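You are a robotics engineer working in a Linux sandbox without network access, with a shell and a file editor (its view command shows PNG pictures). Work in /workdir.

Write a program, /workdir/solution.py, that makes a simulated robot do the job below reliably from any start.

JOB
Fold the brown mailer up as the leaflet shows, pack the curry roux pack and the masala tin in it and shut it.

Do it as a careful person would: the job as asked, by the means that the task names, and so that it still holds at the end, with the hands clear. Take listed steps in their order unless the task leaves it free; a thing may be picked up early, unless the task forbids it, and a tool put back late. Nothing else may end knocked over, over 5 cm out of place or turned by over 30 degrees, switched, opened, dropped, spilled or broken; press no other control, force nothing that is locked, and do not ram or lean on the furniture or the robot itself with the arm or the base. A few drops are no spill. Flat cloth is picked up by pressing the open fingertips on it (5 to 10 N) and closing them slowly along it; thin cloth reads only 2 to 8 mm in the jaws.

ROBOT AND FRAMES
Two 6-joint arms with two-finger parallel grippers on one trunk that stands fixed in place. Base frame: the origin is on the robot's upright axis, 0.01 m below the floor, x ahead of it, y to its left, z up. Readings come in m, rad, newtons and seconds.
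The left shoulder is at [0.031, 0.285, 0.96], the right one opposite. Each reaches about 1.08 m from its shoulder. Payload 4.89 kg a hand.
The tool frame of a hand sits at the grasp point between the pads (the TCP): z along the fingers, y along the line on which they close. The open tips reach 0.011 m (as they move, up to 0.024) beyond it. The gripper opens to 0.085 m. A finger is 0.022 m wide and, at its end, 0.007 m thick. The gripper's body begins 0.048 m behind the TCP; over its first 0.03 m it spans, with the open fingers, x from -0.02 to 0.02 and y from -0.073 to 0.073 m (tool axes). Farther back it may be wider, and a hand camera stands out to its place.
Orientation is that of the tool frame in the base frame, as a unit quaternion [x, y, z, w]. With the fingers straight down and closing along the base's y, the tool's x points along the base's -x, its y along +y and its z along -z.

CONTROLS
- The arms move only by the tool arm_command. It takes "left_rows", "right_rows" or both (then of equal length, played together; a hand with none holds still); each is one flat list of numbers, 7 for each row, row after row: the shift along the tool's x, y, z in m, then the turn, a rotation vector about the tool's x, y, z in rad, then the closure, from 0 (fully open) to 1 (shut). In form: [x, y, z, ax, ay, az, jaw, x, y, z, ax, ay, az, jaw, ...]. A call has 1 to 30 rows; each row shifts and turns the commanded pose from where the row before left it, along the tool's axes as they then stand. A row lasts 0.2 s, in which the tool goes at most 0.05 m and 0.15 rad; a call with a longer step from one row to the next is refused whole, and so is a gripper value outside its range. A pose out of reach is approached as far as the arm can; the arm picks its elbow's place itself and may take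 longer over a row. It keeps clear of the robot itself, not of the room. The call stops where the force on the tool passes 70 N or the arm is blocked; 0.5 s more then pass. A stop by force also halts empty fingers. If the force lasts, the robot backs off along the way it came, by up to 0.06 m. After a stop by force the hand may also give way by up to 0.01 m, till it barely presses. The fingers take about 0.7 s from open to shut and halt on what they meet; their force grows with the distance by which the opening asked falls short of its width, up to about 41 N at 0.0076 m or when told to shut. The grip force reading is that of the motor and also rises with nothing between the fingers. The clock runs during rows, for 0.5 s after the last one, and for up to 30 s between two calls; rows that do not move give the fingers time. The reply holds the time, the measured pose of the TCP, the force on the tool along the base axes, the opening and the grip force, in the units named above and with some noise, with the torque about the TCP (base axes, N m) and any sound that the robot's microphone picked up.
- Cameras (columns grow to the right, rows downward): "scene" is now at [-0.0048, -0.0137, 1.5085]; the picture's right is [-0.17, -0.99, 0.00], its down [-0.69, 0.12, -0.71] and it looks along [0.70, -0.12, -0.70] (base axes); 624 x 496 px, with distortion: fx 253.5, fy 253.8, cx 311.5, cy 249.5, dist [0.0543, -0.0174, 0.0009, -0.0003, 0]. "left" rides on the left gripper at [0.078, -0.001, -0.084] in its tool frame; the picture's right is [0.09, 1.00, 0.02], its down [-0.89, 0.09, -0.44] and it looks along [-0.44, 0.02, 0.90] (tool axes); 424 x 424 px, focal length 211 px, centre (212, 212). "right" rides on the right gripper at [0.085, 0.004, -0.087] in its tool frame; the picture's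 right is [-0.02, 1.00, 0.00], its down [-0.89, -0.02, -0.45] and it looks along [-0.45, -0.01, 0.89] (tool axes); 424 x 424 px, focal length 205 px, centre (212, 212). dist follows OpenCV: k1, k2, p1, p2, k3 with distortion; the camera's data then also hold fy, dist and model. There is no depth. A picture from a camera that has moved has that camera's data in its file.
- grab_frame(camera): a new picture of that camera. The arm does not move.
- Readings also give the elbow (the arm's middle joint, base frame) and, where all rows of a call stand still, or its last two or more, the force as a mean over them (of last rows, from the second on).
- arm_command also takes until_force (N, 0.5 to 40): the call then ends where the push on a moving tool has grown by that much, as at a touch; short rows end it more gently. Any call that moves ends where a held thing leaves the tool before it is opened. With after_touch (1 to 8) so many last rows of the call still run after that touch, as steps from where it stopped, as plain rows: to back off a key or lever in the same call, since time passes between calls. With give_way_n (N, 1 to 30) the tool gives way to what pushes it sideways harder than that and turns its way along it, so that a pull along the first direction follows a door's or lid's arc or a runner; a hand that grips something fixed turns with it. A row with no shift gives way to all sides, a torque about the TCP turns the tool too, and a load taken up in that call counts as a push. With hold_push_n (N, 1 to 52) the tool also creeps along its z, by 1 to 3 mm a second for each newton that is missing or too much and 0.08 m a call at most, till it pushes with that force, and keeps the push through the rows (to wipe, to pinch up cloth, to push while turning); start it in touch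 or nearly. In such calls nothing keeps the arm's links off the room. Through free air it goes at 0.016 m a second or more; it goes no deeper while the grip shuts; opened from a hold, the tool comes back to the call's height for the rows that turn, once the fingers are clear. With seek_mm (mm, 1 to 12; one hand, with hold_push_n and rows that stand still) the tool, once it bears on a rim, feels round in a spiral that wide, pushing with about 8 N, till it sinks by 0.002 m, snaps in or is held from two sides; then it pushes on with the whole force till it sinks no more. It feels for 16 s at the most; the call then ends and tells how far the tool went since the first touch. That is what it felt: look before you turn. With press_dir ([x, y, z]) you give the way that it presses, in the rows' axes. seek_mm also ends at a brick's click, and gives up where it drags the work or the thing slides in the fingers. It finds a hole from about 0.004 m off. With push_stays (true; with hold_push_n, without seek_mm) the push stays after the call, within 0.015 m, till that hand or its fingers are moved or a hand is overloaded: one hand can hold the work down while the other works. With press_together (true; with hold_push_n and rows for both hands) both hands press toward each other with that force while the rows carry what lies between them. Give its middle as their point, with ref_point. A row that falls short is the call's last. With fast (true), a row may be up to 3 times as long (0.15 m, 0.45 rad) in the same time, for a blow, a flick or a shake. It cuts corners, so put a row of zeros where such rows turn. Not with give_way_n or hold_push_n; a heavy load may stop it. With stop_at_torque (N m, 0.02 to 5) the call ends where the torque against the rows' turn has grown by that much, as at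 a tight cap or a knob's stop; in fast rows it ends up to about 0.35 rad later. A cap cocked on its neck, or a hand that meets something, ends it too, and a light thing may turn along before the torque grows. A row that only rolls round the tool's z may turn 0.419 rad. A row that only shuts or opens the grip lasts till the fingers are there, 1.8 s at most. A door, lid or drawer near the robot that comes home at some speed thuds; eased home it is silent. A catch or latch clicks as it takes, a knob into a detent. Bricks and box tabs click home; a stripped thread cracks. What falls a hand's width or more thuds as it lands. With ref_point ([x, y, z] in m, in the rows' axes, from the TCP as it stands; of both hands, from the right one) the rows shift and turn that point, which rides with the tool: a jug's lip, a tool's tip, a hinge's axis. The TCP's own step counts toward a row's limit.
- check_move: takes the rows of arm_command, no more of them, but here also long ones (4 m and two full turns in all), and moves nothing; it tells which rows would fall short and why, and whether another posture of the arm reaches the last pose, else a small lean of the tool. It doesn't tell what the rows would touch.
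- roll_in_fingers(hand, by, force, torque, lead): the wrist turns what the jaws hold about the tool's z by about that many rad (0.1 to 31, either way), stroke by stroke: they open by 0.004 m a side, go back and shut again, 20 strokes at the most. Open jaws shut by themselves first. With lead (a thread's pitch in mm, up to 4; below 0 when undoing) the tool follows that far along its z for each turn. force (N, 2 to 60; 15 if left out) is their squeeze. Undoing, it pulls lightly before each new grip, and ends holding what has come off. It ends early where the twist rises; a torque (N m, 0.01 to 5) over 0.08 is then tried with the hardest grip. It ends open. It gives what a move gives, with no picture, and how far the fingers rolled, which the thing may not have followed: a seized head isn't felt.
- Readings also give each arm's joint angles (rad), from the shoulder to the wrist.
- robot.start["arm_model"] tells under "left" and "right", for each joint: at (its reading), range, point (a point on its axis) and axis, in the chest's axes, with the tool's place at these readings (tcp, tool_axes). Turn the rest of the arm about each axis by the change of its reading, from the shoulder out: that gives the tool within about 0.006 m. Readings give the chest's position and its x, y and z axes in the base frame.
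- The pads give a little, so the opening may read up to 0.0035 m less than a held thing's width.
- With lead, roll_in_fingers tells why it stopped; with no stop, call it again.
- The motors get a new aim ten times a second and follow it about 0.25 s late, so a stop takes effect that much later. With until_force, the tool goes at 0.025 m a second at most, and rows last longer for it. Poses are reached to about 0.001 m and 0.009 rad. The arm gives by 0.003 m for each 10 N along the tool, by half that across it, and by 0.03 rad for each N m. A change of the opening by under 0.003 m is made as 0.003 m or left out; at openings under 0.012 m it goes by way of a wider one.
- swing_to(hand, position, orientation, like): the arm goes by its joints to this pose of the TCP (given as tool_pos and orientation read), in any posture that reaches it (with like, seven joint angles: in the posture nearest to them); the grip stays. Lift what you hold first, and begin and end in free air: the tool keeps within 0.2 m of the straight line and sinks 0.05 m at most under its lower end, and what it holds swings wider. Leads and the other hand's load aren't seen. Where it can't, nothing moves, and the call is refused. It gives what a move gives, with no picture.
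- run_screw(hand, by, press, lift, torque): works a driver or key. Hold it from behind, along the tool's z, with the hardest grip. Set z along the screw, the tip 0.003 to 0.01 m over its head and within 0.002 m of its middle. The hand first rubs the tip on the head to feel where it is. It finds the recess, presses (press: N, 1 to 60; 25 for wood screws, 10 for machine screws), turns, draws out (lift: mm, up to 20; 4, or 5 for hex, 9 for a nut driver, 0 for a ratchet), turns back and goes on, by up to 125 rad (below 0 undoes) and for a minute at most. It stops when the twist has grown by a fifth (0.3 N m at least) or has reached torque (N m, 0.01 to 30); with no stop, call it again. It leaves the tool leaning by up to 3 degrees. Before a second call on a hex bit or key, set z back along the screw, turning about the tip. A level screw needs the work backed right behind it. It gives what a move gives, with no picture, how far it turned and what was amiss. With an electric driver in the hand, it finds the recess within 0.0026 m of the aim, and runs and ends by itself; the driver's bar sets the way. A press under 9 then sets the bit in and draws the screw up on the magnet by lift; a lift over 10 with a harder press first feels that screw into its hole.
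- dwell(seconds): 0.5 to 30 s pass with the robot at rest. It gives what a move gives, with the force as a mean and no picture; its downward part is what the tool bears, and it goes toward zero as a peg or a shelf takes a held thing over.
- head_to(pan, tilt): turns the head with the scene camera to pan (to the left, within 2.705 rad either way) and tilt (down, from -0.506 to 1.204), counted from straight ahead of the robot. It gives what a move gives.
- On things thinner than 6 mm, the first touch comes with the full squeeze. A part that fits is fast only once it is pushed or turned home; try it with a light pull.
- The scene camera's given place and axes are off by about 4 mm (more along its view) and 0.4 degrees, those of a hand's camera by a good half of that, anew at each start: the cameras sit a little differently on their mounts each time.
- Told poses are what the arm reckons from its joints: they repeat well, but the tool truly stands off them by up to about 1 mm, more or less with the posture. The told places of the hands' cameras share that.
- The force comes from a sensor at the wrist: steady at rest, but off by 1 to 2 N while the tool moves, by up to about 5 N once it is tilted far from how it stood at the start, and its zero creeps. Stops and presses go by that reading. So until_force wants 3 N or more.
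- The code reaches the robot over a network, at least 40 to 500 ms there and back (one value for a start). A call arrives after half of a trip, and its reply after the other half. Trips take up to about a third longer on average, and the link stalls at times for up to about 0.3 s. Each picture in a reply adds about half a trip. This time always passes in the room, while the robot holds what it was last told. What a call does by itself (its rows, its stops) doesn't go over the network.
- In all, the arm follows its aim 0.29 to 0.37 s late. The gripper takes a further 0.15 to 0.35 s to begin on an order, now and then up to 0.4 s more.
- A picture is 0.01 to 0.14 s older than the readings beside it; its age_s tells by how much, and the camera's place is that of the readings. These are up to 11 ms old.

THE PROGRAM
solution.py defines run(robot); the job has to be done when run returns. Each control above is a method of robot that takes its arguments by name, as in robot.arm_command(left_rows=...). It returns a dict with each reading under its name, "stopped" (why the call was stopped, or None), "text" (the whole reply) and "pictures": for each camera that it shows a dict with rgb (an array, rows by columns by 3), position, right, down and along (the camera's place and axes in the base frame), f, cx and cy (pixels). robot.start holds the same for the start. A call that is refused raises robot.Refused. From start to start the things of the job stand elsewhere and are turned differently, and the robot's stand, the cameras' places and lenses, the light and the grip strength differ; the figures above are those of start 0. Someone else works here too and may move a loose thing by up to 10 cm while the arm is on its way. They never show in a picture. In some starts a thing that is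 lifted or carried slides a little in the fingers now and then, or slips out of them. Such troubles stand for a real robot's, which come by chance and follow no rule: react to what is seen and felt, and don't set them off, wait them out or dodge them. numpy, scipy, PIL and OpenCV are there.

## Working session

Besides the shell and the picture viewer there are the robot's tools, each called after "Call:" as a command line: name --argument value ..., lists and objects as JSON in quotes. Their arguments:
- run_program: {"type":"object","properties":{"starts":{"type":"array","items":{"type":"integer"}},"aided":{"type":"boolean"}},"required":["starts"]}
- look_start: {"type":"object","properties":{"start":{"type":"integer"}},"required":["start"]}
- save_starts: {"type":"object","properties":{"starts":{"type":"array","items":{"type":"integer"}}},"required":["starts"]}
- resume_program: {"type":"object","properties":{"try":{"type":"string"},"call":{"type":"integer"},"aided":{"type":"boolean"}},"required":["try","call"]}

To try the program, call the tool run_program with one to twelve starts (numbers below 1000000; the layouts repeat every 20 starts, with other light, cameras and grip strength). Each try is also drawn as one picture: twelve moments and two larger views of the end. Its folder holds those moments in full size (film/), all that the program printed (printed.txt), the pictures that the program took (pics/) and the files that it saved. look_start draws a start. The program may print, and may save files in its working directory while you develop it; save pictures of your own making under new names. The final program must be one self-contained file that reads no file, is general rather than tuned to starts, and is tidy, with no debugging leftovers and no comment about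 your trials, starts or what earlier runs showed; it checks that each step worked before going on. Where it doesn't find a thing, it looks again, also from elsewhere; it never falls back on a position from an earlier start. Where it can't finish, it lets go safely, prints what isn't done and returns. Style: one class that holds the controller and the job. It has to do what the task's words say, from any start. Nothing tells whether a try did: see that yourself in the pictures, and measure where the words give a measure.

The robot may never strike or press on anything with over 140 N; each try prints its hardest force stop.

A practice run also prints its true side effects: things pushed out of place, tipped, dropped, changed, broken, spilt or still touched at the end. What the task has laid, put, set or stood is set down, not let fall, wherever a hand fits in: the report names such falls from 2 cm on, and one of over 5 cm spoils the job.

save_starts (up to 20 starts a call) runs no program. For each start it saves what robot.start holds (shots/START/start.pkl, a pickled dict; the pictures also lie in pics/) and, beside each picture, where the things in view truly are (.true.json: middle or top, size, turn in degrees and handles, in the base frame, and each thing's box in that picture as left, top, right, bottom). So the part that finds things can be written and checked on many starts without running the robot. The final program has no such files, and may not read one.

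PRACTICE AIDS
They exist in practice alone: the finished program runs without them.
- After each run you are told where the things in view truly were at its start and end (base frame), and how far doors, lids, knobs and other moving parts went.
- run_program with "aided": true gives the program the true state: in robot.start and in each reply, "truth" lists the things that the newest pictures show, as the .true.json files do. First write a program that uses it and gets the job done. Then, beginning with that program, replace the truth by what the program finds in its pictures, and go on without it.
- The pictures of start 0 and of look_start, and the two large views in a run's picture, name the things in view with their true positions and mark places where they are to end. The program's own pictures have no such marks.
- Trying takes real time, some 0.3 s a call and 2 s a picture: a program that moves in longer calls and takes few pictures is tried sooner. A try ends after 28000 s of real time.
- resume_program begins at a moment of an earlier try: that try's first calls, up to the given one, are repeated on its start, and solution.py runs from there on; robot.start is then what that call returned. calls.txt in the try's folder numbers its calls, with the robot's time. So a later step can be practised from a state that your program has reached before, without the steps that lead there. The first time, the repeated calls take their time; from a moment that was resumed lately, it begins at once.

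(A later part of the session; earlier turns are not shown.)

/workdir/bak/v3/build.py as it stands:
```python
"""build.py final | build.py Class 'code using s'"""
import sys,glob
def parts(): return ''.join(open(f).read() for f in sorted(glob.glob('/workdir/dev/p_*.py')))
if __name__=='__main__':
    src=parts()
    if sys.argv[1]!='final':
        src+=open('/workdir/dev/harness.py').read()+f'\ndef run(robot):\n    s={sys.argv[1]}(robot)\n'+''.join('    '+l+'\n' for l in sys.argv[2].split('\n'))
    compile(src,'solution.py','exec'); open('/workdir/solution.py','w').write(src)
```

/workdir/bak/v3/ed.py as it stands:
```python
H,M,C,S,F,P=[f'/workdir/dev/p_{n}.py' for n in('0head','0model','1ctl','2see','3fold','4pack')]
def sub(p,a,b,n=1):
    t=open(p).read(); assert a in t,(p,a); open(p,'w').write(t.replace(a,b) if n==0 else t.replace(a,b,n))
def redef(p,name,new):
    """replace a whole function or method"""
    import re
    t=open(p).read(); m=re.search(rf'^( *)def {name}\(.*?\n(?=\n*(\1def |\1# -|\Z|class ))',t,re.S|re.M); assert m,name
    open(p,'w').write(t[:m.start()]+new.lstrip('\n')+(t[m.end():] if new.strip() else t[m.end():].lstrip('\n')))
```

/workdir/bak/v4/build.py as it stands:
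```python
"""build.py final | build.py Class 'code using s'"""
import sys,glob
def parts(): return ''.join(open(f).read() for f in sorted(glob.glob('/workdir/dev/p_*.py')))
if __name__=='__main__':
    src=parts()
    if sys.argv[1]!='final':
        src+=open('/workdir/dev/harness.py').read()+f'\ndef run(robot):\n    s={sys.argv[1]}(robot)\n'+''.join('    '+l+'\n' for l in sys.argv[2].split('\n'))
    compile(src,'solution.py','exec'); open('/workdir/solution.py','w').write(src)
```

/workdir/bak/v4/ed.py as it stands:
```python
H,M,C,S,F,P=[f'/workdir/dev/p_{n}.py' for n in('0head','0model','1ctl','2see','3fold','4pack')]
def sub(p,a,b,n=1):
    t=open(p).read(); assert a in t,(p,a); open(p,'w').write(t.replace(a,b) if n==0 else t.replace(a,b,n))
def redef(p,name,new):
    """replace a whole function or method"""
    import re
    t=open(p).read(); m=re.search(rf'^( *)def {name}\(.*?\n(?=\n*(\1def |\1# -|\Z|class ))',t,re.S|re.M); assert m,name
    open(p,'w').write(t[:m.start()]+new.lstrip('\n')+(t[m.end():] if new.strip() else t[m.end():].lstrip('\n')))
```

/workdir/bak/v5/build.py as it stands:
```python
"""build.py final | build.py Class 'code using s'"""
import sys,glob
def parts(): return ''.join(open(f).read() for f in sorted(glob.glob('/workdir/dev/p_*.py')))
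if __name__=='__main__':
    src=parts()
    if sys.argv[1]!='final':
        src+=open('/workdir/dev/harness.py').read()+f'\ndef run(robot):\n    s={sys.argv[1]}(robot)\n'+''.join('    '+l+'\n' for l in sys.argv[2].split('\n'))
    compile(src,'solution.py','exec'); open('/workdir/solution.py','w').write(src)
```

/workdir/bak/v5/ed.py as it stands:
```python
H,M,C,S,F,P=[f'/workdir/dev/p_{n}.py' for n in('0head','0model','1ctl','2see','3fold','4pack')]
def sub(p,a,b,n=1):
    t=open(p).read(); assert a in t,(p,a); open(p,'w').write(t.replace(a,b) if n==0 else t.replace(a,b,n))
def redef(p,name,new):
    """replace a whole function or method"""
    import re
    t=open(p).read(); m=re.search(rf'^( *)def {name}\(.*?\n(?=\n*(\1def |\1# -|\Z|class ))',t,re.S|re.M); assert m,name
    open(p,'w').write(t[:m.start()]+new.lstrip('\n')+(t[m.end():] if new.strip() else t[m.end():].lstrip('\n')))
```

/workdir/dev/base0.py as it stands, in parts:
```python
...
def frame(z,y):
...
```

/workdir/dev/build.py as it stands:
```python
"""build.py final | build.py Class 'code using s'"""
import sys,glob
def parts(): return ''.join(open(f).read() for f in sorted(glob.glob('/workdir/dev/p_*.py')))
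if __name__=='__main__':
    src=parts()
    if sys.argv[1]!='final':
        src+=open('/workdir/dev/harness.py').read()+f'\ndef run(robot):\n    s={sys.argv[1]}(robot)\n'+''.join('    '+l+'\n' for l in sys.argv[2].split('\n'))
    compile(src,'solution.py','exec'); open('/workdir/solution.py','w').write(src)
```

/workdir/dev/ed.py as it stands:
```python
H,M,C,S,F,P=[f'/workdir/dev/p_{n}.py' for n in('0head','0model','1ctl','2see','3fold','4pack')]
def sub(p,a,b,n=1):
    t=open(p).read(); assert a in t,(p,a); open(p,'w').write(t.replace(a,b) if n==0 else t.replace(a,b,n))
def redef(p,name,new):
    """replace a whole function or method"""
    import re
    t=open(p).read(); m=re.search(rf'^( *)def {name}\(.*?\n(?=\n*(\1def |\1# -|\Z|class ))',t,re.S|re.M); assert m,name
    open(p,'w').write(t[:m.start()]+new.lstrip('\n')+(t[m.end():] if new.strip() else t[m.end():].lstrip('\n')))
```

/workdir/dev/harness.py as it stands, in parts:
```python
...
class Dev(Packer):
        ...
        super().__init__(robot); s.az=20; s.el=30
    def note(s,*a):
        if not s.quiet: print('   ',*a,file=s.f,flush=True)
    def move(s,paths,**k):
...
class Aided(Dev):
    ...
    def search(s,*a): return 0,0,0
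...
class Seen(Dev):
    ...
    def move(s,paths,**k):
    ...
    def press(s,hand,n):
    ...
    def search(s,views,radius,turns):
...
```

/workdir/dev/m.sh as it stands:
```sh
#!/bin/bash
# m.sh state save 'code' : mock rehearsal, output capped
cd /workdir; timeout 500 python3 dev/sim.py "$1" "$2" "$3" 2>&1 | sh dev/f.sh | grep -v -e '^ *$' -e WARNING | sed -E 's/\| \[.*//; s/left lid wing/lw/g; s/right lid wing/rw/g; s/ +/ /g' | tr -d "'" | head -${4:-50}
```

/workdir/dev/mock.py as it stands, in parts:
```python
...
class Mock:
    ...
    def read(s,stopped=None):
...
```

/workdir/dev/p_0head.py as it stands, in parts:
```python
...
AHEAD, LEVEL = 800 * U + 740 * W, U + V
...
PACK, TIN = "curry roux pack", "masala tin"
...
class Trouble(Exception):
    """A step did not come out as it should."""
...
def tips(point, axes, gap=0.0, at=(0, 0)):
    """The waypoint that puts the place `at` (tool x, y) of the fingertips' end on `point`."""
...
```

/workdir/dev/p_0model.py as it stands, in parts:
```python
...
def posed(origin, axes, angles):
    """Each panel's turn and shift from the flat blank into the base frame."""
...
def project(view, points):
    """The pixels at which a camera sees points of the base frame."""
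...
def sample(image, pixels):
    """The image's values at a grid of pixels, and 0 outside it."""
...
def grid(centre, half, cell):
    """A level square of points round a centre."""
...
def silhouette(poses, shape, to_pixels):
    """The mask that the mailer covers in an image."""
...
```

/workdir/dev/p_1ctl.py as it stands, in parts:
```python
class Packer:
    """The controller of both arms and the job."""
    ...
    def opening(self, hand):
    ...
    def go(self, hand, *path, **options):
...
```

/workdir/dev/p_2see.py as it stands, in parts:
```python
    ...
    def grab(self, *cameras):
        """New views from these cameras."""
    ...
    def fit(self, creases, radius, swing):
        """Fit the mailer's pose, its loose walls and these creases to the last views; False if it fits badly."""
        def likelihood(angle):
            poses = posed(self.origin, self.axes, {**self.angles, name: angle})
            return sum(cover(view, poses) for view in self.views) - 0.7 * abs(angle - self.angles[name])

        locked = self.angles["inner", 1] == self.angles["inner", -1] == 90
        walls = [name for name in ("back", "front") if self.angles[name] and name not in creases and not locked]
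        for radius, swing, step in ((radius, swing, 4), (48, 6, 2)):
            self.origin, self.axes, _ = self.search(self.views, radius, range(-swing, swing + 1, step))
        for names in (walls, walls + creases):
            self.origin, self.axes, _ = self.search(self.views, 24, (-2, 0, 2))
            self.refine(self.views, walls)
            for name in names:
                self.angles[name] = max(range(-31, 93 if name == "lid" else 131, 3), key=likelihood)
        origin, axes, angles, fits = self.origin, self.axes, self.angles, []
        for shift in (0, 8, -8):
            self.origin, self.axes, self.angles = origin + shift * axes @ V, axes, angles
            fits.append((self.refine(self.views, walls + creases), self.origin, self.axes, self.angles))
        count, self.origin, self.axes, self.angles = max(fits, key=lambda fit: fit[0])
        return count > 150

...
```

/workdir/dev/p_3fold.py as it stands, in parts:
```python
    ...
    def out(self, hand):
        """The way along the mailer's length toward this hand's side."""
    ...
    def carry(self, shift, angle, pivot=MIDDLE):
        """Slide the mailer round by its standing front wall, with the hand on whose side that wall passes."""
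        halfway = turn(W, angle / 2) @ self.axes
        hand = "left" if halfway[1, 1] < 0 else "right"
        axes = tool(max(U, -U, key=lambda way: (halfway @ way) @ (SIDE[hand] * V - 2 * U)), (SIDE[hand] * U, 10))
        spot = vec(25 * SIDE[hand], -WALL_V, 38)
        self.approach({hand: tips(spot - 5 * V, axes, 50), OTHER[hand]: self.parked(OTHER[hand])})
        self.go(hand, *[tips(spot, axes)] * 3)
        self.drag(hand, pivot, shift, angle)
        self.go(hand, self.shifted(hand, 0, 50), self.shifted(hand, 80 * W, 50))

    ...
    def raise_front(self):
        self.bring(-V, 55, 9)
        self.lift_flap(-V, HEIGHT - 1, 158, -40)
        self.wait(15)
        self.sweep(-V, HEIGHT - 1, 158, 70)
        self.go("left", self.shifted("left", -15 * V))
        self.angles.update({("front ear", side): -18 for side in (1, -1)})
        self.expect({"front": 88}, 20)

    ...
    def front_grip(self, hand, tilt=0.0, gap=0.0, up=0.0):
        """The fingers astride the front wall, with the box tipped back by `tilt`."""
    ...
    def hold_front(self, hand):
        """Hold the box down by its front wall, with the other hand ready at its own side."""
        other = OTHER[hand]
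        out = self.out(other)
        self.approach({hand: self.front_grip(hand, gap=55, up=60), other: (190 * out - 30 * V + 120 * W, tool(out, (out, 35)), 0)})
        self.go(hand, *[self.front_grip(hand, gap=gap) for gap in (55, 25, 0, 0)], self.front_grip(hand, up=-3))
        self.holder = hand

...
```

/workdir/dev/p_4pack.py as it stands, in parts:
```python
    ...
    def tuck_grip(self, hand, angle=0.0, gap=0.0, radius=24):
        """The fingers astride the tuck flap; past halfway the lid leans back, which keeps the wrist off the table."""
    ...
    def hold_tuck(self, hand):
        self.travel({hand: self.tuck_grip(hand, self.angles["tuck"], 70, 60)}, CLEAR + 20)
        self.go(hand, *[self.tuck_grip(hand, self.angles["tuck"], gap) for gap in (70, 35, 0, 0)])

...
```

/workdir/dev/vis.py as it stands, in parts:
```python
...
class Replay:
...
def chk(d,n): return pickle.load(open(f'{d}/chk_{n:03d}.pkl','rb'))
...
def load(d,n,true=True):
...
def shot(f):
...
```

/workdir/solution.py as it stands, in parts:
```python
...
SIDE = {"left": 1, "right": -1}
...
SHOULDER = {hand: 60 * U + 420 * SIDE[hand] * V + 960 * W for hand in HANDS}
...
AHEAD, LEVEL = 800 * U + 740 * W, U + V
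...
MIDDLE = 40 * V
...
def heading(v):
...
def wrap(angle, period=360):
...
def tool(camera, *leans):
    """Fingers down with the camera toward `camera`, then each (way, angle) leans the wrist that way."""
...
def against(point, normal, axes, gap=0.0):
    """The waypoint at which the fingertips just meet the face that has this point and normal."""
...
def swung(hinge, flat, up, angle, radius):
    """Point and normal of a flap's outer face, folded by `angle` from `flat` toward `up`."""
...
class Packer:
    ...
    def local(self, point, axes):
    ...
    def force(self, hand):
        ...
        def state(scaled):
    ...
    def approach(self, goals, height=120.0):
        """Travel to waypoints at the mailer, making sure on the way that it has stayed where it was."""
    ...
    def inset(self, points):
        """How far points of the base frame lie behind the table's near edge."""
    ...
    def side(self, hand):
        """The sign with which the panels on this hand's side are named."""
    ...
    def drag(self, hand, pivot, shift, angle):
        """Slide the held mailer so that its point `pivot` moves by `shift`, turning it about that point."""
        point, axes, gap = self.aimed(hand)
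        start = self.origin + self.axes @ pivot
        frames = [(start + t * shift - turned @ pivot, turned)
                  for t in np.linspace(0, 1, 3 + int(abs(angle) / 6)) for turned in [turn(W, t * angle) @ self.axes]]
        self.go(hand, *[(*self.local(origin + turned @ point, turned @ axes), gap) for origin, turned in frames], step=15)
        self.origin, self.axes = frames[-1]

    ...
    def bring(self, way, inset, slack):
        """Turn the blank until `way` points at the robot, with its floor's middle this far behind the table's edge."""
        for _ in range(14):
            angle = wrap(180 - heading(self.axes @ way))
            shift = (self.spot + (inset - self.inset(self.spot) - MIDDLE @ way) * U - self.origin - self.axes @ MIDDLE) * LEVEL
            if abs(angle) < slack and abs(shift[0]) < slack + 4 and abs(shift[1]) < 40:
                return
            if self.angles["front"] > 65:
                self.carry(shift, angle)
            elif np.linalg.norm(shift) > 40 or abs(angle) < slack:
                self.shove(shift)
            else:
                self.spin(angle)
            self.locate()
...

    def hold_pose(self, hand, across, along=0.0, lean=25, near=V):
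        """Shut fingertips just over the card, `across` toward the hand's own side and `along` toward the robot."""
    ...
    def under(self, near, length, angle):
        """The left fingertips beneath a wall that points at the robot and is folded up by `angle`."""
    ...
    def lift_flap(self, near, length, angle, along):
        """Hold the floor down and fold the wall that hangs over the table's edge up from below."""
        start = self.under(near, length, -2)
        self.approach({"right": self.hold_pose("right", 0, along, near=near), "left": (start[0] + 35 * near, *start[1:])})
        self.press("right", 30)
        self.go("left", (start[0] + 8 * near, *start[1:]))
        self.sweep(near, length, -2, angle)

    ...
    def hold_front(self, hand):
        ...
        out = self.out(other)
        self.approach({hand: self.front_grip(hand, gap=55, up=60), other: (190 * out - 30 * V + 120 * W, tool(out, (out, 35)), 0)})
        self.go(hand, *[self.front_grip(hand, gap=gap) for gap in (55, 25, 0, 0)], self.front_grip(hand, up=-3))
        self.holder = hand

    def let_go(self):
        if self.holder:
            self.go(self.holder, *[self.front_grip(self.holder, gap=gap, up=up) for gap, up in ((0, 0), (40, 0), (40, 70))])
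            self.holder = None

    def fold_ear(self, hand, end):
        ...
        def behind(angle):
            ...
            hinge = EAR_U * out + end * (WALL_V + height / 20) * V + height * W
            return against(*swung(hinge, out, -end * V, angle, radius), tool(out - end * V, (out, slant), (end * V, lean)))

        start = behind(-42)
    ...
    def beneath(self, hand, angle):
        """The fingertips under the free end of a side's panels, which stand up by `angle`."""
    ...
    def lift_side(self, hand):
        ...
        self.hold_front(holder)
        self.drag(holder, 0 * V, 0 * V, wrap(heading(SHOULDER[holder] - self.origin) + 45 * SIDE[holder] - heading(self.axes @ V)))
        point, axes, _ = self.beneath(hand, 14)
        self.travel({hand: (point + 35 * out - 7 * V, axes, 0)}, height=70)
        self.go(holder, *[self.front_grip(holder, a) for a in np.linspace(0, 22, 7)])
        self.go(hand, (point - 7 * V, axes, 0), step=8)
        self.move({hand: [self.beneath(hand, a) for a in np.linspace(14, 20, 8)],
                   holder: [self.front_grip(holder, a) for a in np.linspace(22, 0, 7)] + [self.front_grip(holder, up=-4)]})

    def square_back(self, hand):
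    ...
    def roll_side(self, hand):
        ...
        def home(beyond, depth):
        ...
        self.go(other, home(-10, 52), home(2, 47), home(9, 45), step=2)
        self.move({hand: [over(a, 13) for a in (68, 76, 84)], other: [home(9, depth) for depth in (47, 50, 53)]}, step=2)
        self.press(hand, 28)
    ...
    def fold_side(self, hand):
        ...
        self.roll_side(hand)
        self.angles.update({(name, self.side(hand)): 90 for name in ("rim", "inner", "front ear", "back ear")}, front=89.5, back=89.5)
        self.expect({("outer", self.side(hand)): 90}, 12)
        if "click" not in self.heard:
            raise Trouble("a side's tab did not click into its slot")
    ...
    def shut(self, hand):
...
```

View /workdir/pics/a.png

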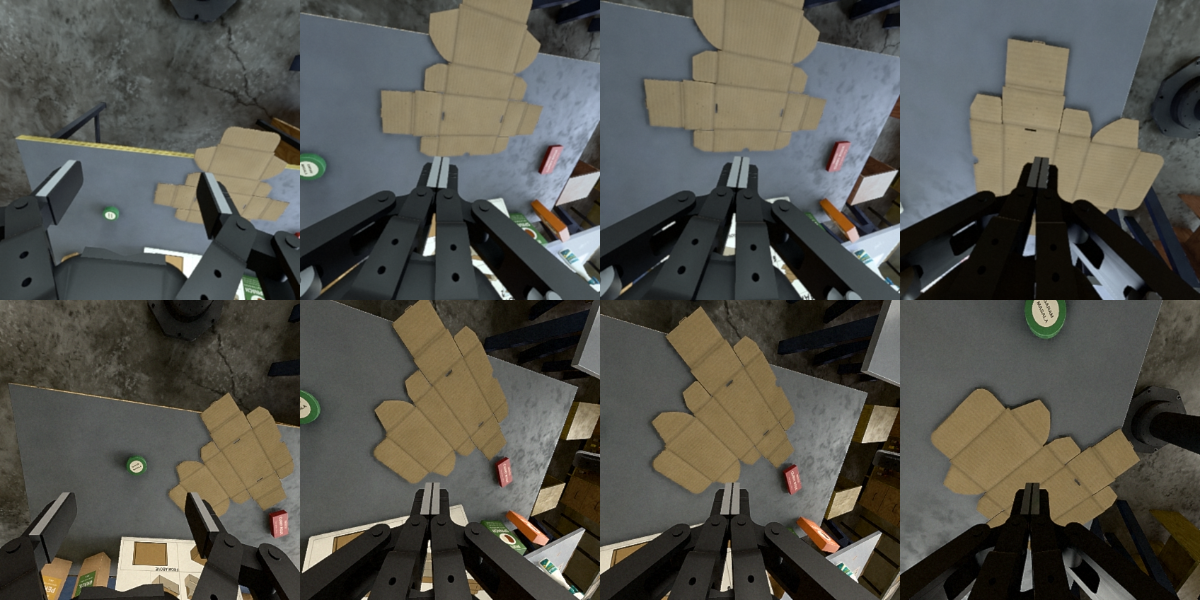

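```bash
cd /workdir && cat > /tmp/e.py <<'EOF'
exec(open('dev/ed.py').read())
redef(M,'table_colours','')
redef(M,'palette','''
def palette(view, centre):
    """How a camera renders the bare table's grey, and how much yellower it renders the card."""
    colours = sample(view.rgb, project(view, grid(centre, 400, 10)[35:60])).reshape(-1, 3)
    colours = colours[colours.min(1) > 0.35 * np.percentile(colours[colours.min(1) > 0], 75)]
    warmth = np.log(colours) @ (1, 0, -1)
    grey = np.median(colours[abs(warmth - np.percentile(warmth, 25)) < 0.1], axis=0)
    yellow = np.log(colours / grey) @ (0, 1, -1)
    return grey / grey.mean(), float(np.median([*yellow[yellow > 0.18], 0.35]))
''')
EOF
python3 /tmp/e.py; cat > dev/tp.py <<'EOF'
"""palette errors at the first look, against the known card/table regions"""
exec(open('/workdir/dev/vis.py').read())
np.set_printoptions(precision=2); E=[]
for d in sorted(glob.glob('/workdir/runs/0[3-9]*')):
    try: c=chk(d,2); assert c['tag']=='loc' and c['state']['t']<60
    except Exception: continue
    for cam,p in c['pics'].items():
        s=Packer(Replay(c['state'])); s.origin=c['origin']; s.axes=c['axes']; s.mounts=c['mounts']; s.palettes={cam:(np.ones(3,np.float32),.35)}; s.robot.pics=c['pics']; v=s.grab(cam)[0]
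        m=silhouette(posed(s.origin,s.axes,s.angles),v.rgb.shape[:2],lambda q:project(v,q)); k=3 if cam=='scene' else 7
        inn=cv2.erode(m,np.ones((k,k)))>0; ring=(cv2.dilate(m,np.ones((4*k,4*k)))>0)&(cv2.dilate(m,np.ones((2*k,2*k)))==0)
        f=lambda x:np.log(x[:2]/x[1:]); g=np.median(v.rgb[ring],0); cd=np.median(v.rgb[inn],0)
        fs=sorted(glob.glob(f'{d}/pics/*{cam}.png'))
        if len(fs)<2: continue
        s.robot.pics={cam:shot(fs[1])}; G,Y=palette(s.grab(cam)[0],AHEAD); e=np.r_[f(G/g),Y-f(cd/g)[1]]; E.append(e)
        if abs(e).max()>.045: print(d[-12:],cam,f(g),e)
print(len(E),np.abs(E).max(0),np.mean(E,0))
EOF
python3 dev/tp.py
```

```text
/032_start33 scene [-0.04  0.07] [-0.01 -0.06  0.06]
042_start102 scene [-0.06  0.03] [-0.03 -0.05  0.05]
84 [0.03 0.06 0.06] [-0.   -0.01  0.01]
```

```bash
cd /workdir && cat > /tmp/e.py <<'EOF'
exec(open('dev/ed.py').read())
redef(C,'feel','''
    def pinch(self, hand, *path):
        """Shut the fingers on a panel by way of these waypoints."""
        self.go(hand, *path)
        if self.opening(hand) < 1:
            raise Trouble("the fingers closed beside the card")
''')
sub(F,'self.go(hand, *[tips(spot, axes)] * 3)','self.pinch(hand, *[tips(spot, axes)] * 3)')
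sub(F,'self.go(hand, *[self.front_grip(hand, gap=gap) for gap in (55, 25, 0, 0)]','self.pinch(hand, *[self.front_grip(hand, gap=gap) for gap in (55, 25, 0, 0)]')
sub(P,'self.go(hand, *[self.tuck_grip(hand, self.angles["tuck"], gap) for','self.pinch(hand, *[self.tuck_grip(hand, self.angles["tuck"], gap) for')
sub(F,'''        self.angles.update({("front ear", side): -18 for side in (1, -1)})
''','''        self.angles.update({("front ear", side): -18 for side in (1, -1)}, front=88)
        self.hold_front("right")
''')
sub(S,'''        locked = self.angles["inner", 1] == self.angles["inner", -1] == 90
        walls = [name for name in ("back", "front") if self.angles[name] and name not in creases and not locked]
''','''        locked = self.angles["inner", 1] == self.angles["inner", -1] == 90
        loose = ["lid"] if locked else [name for name in ("back", "front") if self.angles[name]]
        walls = [name for name in loose if name not in creases]
''')
EOF
python3 /tmp/e.py; grep -n "feel" dev/p_*.py; export OMP_NUM_THREADS=1 OPENBLAS_NUM_THREADS=1; time timeout 570 python3 dev/tv2.py '042*' '039*'
```

```text
102 #33[ 1.3 -2.7 -0.1]
117 #18back=82/73 #21[ 4.  -0.6  0.1] #27[ 4.4 -1.   0. ] #33[ 4.1 -0.9  0.2] #37lid=82/51 #39[ 3.5 -0.4 -0. ]
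105 #28outer=43/50
119 #31[-2.6 -0.   0.1] #32[-3.  -1.6  0.2] #33[-2.8 -0.2 -0. ]
321 rms [0.91, 0.8, 0.2] max [4.4 2.7 1. ] min count [287. 289. 299. 301. 315.]
real	4m15.558s
user	8m19.571s
sys	0m2.026s
```

```bash
cd /workdir; cat > dev/mv.py <<'EOF'
"""positions of the things over each run"""
exec(open('/workdir/dev/vis.py').read())
for d in [x for a in sys.argv[1:] for x in sorted(glob.glob('/workdir/runs/'+a))]:
    last={}; out=[]
    for f in sorted(glob.glob(d+'/chk_*')):
        c=pickle.load(open(f,'rb'))
        for n in (PACK,TIN):
            if n in c['truth']:
                p=1000*np.array(c['truth'][n]['centre'])
                if n in last and np.linalg.norm(p-last[n])>6 and np.linalg.norm(p-c['origin'])>70: out.append(f"{n[:1]}@{c['state']['t']:.0f}{(p-last[n])[:2].round().astype(int).tolist()}")
                last[n]=p
    print(d[-3:],*out,end=' | ')
EOF
python3 dev/mv.py '037*' '039*' '042*'
```

```text
103 c@62[1, 123] | 107 m@75[0, -126] c@665[-64, 2] | 114 c@78[0, 147] c@101[1, 99] c@971[-57, 7] | 118 m@64[1, -93] | 100 c@671[-42, 10] | 101 m@64[0, -20] c@648[-136, 8] | 105 c@64[1, 82] c@1050[-42, 7] | 111 m@721[-128, -20] | 113 c@61[2, 147] c@77[1, 30] m@830[-136, 240] | 119 c@680[-31, 7] | 102 c@646[-84, -7] m@727[-105, -28] | 104 m@764[-62, -15] | 106 c@777[-105, 10] | 108 m@771[-96, -29] | 109 m@63[2, -57] | 110 m@66[1, -46] c@677[-104, 17] | 112 c@64[1, 68] c@696[-30, 6] m@773[-65, -3] | 115 c@57[1, 146] c@72[2, 73] | 116 c@620[-41, 5] | 117 c@727[-117, 1] m@803[-43, -4] | 
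```

```bash
cd /workdir && python3 dev/build.py final && awk 'length>120{print FILENAME":"FNR": "length}' solution.py; python3 - <<'EOF'
import ast,re
t=open('/workdir/solution.py').read(); m=ast.parse(t)
print('no doc:',[n.name for n in ast.walk(m) if isinstance(n,ast.FunctionDef) and not ast.get_docstring(n) and n.col_offset<=4])
names={n.name for n in ast.walk(m) if isinstance(n,ast.FunctionDef)}|{n.id for n in ast.walk(m) if isinstance(n,ast.Name)}|{n.attr for n in ast.walk(m) if isinstance(n,ast.Attribute) and isinstance(n.value,ast.Name) and n.value.id=='self'}
print('once:',[n for n in names if len(re.findall(r'\b'+n+r'\b',t))==1])
EOF
python3 -m pyflakes solution.py 2>&1 | head
```

```text
solution.py:705: 122
solution.py:723: 127
solution.py:754: 122
solution.py:796: 131
solution.py:802: 124
solution.py:813: 123
solution.py:840: 131
solution.py:846: 123
solution.py:898: 121
solution.py:907: 134
no doc: ['sin', 'cos', 'vec', 'unit', 'heading', 'wrap', 'turn', 'run', 'mirrored', 'strip', '__init__', 'local', 'place', 'force', 'opening', 'go', 'shifted', 'wait', 'parked', 'sweep', 'raise_front', 'raise_back', 'let_go', 'fold_ears', 'fold_side', 'hold_tuck', 'release_tuck', 'crease_tuck', 'crease_lid', 'press_lid', 'shut', 'steps']
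once: ['__init__', 'force', 'list', 'Exception', 'any']
python3.13: No module named pyflakes
```

```bash
cd /workdir && cat > /tmp/e.py <<'EOF'
exec(open('dev/ed.py').read())
redef(C,'force','')
sub('dev/harness.py',"    def note(s,*a):","    def force(s,hand): return np.array(s.state[hand+'_contact_force'])@s.axes\n    def note(s,*a):")
def doc(p,sig,text):
    import re
    t=open(p).read(); m=re.search(rf'^( *)def {sig}\(.*\):\n',t,re.M); assert m,sig
    open(p,'w').write(t[:m.end()]+m[1]+f'    """{text}"""\n'+t[m.end():])
doc(C,'local',"A pose of the base frame in the mailer's frame.")
doc(C,'shifted',"The hand's last waypoint, moved by `shift`.")
doc(F,'parked',"The waypoint at which an idle hand is out of the way.")
doc(F,'sweep',"Follow a wall round its crease from one angle to another.")
doc(F,'raise_front',"Overbend the front wall and let its crease set, so that it springs back to upright.")
doc(F,'raise_back',"Overbend the back wall by its lid; the holding hand moves out of the lid's way halfway.")
doc(F,'let_go',"Release the front wall.")
doc(F,'fold_ears',"Fold both ears on this hand's side in.")
doc(F,'fold_side',"Roll the side's panels over the ears until their tab locks.")
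doc(P,'crease_tuck',"Bend the tuck flap only part way, since its spring is what holds the lid shut.")
doc(P,'crease_lid',"Hold the lid down for a while, so that it stays half shut.")
doc(P,'press_lid',"Press the lid home, and leave it time to spring back if it is going to.")
doc(P,'steps',"The job in the leaflet's order: each step's title, method and arguments.")
sub(F,'''        self.go(hand, *[(*self.local(origin + turned @ point, turned @ axes), gap) for origin, turned in frames], step=15)
''','''        path = [(*self.local(origin + turned @ point, turned @ axes), gap) for origin, turned in frames]
        self.go(hand, *path, step=15)
''')
sub(F,'''        for _ in range(14):
            angle = wrap(180 - heading(self.axes @ way))
            shift = (self.spot + (inset - self.inset(self.spot) - MIDDLE @ way) * U - self.origin - self.axes @ MIDDLE) * LEVEL
''','''        goal = self.spot + (inset - self.inset(self.spot) - MIDDLE @ way) * U
        for _ in range(14):
            angle = wrap(180 - heading(self.axes @ way))
            shift = (goal - self.origin - self.axes @ MIDDLE) * LEVEL
''')
sub(F,'''        start = self.under(near, length, -2)
        self.approach({"right": self.hold_pose("right", 0, along, near=near), "left": (start[0] + 35 * near, *start[1:])})
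        self.press("right", 30)
        self.go("left", (start[0] + 8 * near, *start[1:]))
''','''        point, axes, _ = self.under(near, length, -2)
        self.approach({"right": self.hold_pose("right", 0, along, near=near), "left": (point + 35 * near, axes, 0)})
        self.press("right", 30)
        self.go("left", (point + 8 * near, axes, 0))
''')
sub(F,'''        self.approach({hand: self.front_grip(hand, gap=55, up=60), other: (190 * out - 30 * V + 120 * W, tool(out, (out, 35)), 0)})
''','''        ready = 190 * out - 30 * V + 120 * W, tool(out, (out, 35)), 0
        self.approach({hand: self.front_grip(hand, gap=55, up=60), other: ready})
''')
sub(F,'''        if self.holder:
            self.go(self.holder, *[self.front_grip(self.holder, gap=gap, up=up) for gap, up in ((0, 0), (40, 0), (40, 70))])
            self.holder = None
''','''        hand, self.holder = self.holder, None
        if hand:
            self.go(hand, *[self.front_grip(hand, gap=gap, up=up) for gap, up in ((0, 0), (40, 0), (40, 70))])
''')
sub(F,'''            return against(*swung(hinge, out, -end * V, angle, radius), tool(out - end * V, (out, slant), (end * V, lean)))
''','''            axes = tool(out - end * V, (out, slant), (end * V, lean))
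            return against(*swung(hinge, out, -end * V, angle, radius), axes)
''')
sub(F,'''        self.drag(holder, 0 * V, 0 * V, wrap(heading(SHOULDER[holder] - self.origin) + 45 * SIDE[holder] - heading(self.axes @ V)))
''','''        clear_of_arm = heading(SHOULDER[holder] - self.origin) + 45 * SIDE[holder]
        self.drag(holder, 0 * V, 0 * V, wrap(clear_of_arm - heading(self.axes @ V)))
''')
sub(F,'''        self.move({hand: [self.beneath(hand, a) for a in np.linspace(14, 20, 8)],
                   holder: [self.front_grip(holder, a) for a in np.linspace(22, 0, 7)] + [self.front_grip(holder, up=-4)]})
''','''        self.move({hand: [self.beneath(hand, a) for a in np.linspace(14, 20, 8)],
                   holder: tipping[::-1] + [self.front_grip(holder, up=-4)]})
''')
sub(F,'''        self.go(holder, *[self.front_grip(holder, a) for a in np.linspace(0, 22, 7)])
''','''        tipping = [self.front_grip(holder, a) for a in np.linspace(0, 22, 7)]
        self.go(holder, *tipping)
''')
sub(F,'other: [home(9, depth) for depth in (47, 50, 53)]}','other: [home(9, d) for d in (47, 50, 53)]}')
sub(F,'''        self.angles.update({(name, self.side(hand)): 90 for name in ("rim", "inner", "front ear", "back ear")}, front=89.5, back=89.5)
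''','''        self.angles.update({(name, self.side(hand)): 90 for name in ("rim", "inner", "front ear", "back ear")},
                           front=89.5, back=89.5)
''')
EOF
python3 /tmp/e.py && python3 dev/build.py final && awk 'length>120{print FILENAME":"FNR": "length}' solution.py; sh dev/m.sh w1 - "s.fold_side('right')" 12; mkdir -p bak/v6; cp dev/p_*.py solution.py bak/v6/
```

```text
 t 137.3 TEXT [click]
[143.9] pre: F=89 B=88 lfe=90 rfe=99 lbe=90 rbe=93 LO=90 LT=88 LI=92 
 l+face|Fwall:42 l+pad|linner:16 l-face|Fwall:41 l-pad|linner:3 linner tab|base:16 linner tab|lBear:1 linner tab|lFear:1 linner tab|table:12 louter|lBear:6 louter|lFear:5 lwall top|lBear:12 lwall top|lFear:14 r+pad|linner:4 r+pad|louter:1 r-pad|linner:9 r-pad|louter:1 r-pad|lwall top:29 {arms: 127, lw: (0, 
[149.9] look: 
 {arms: 192}
```

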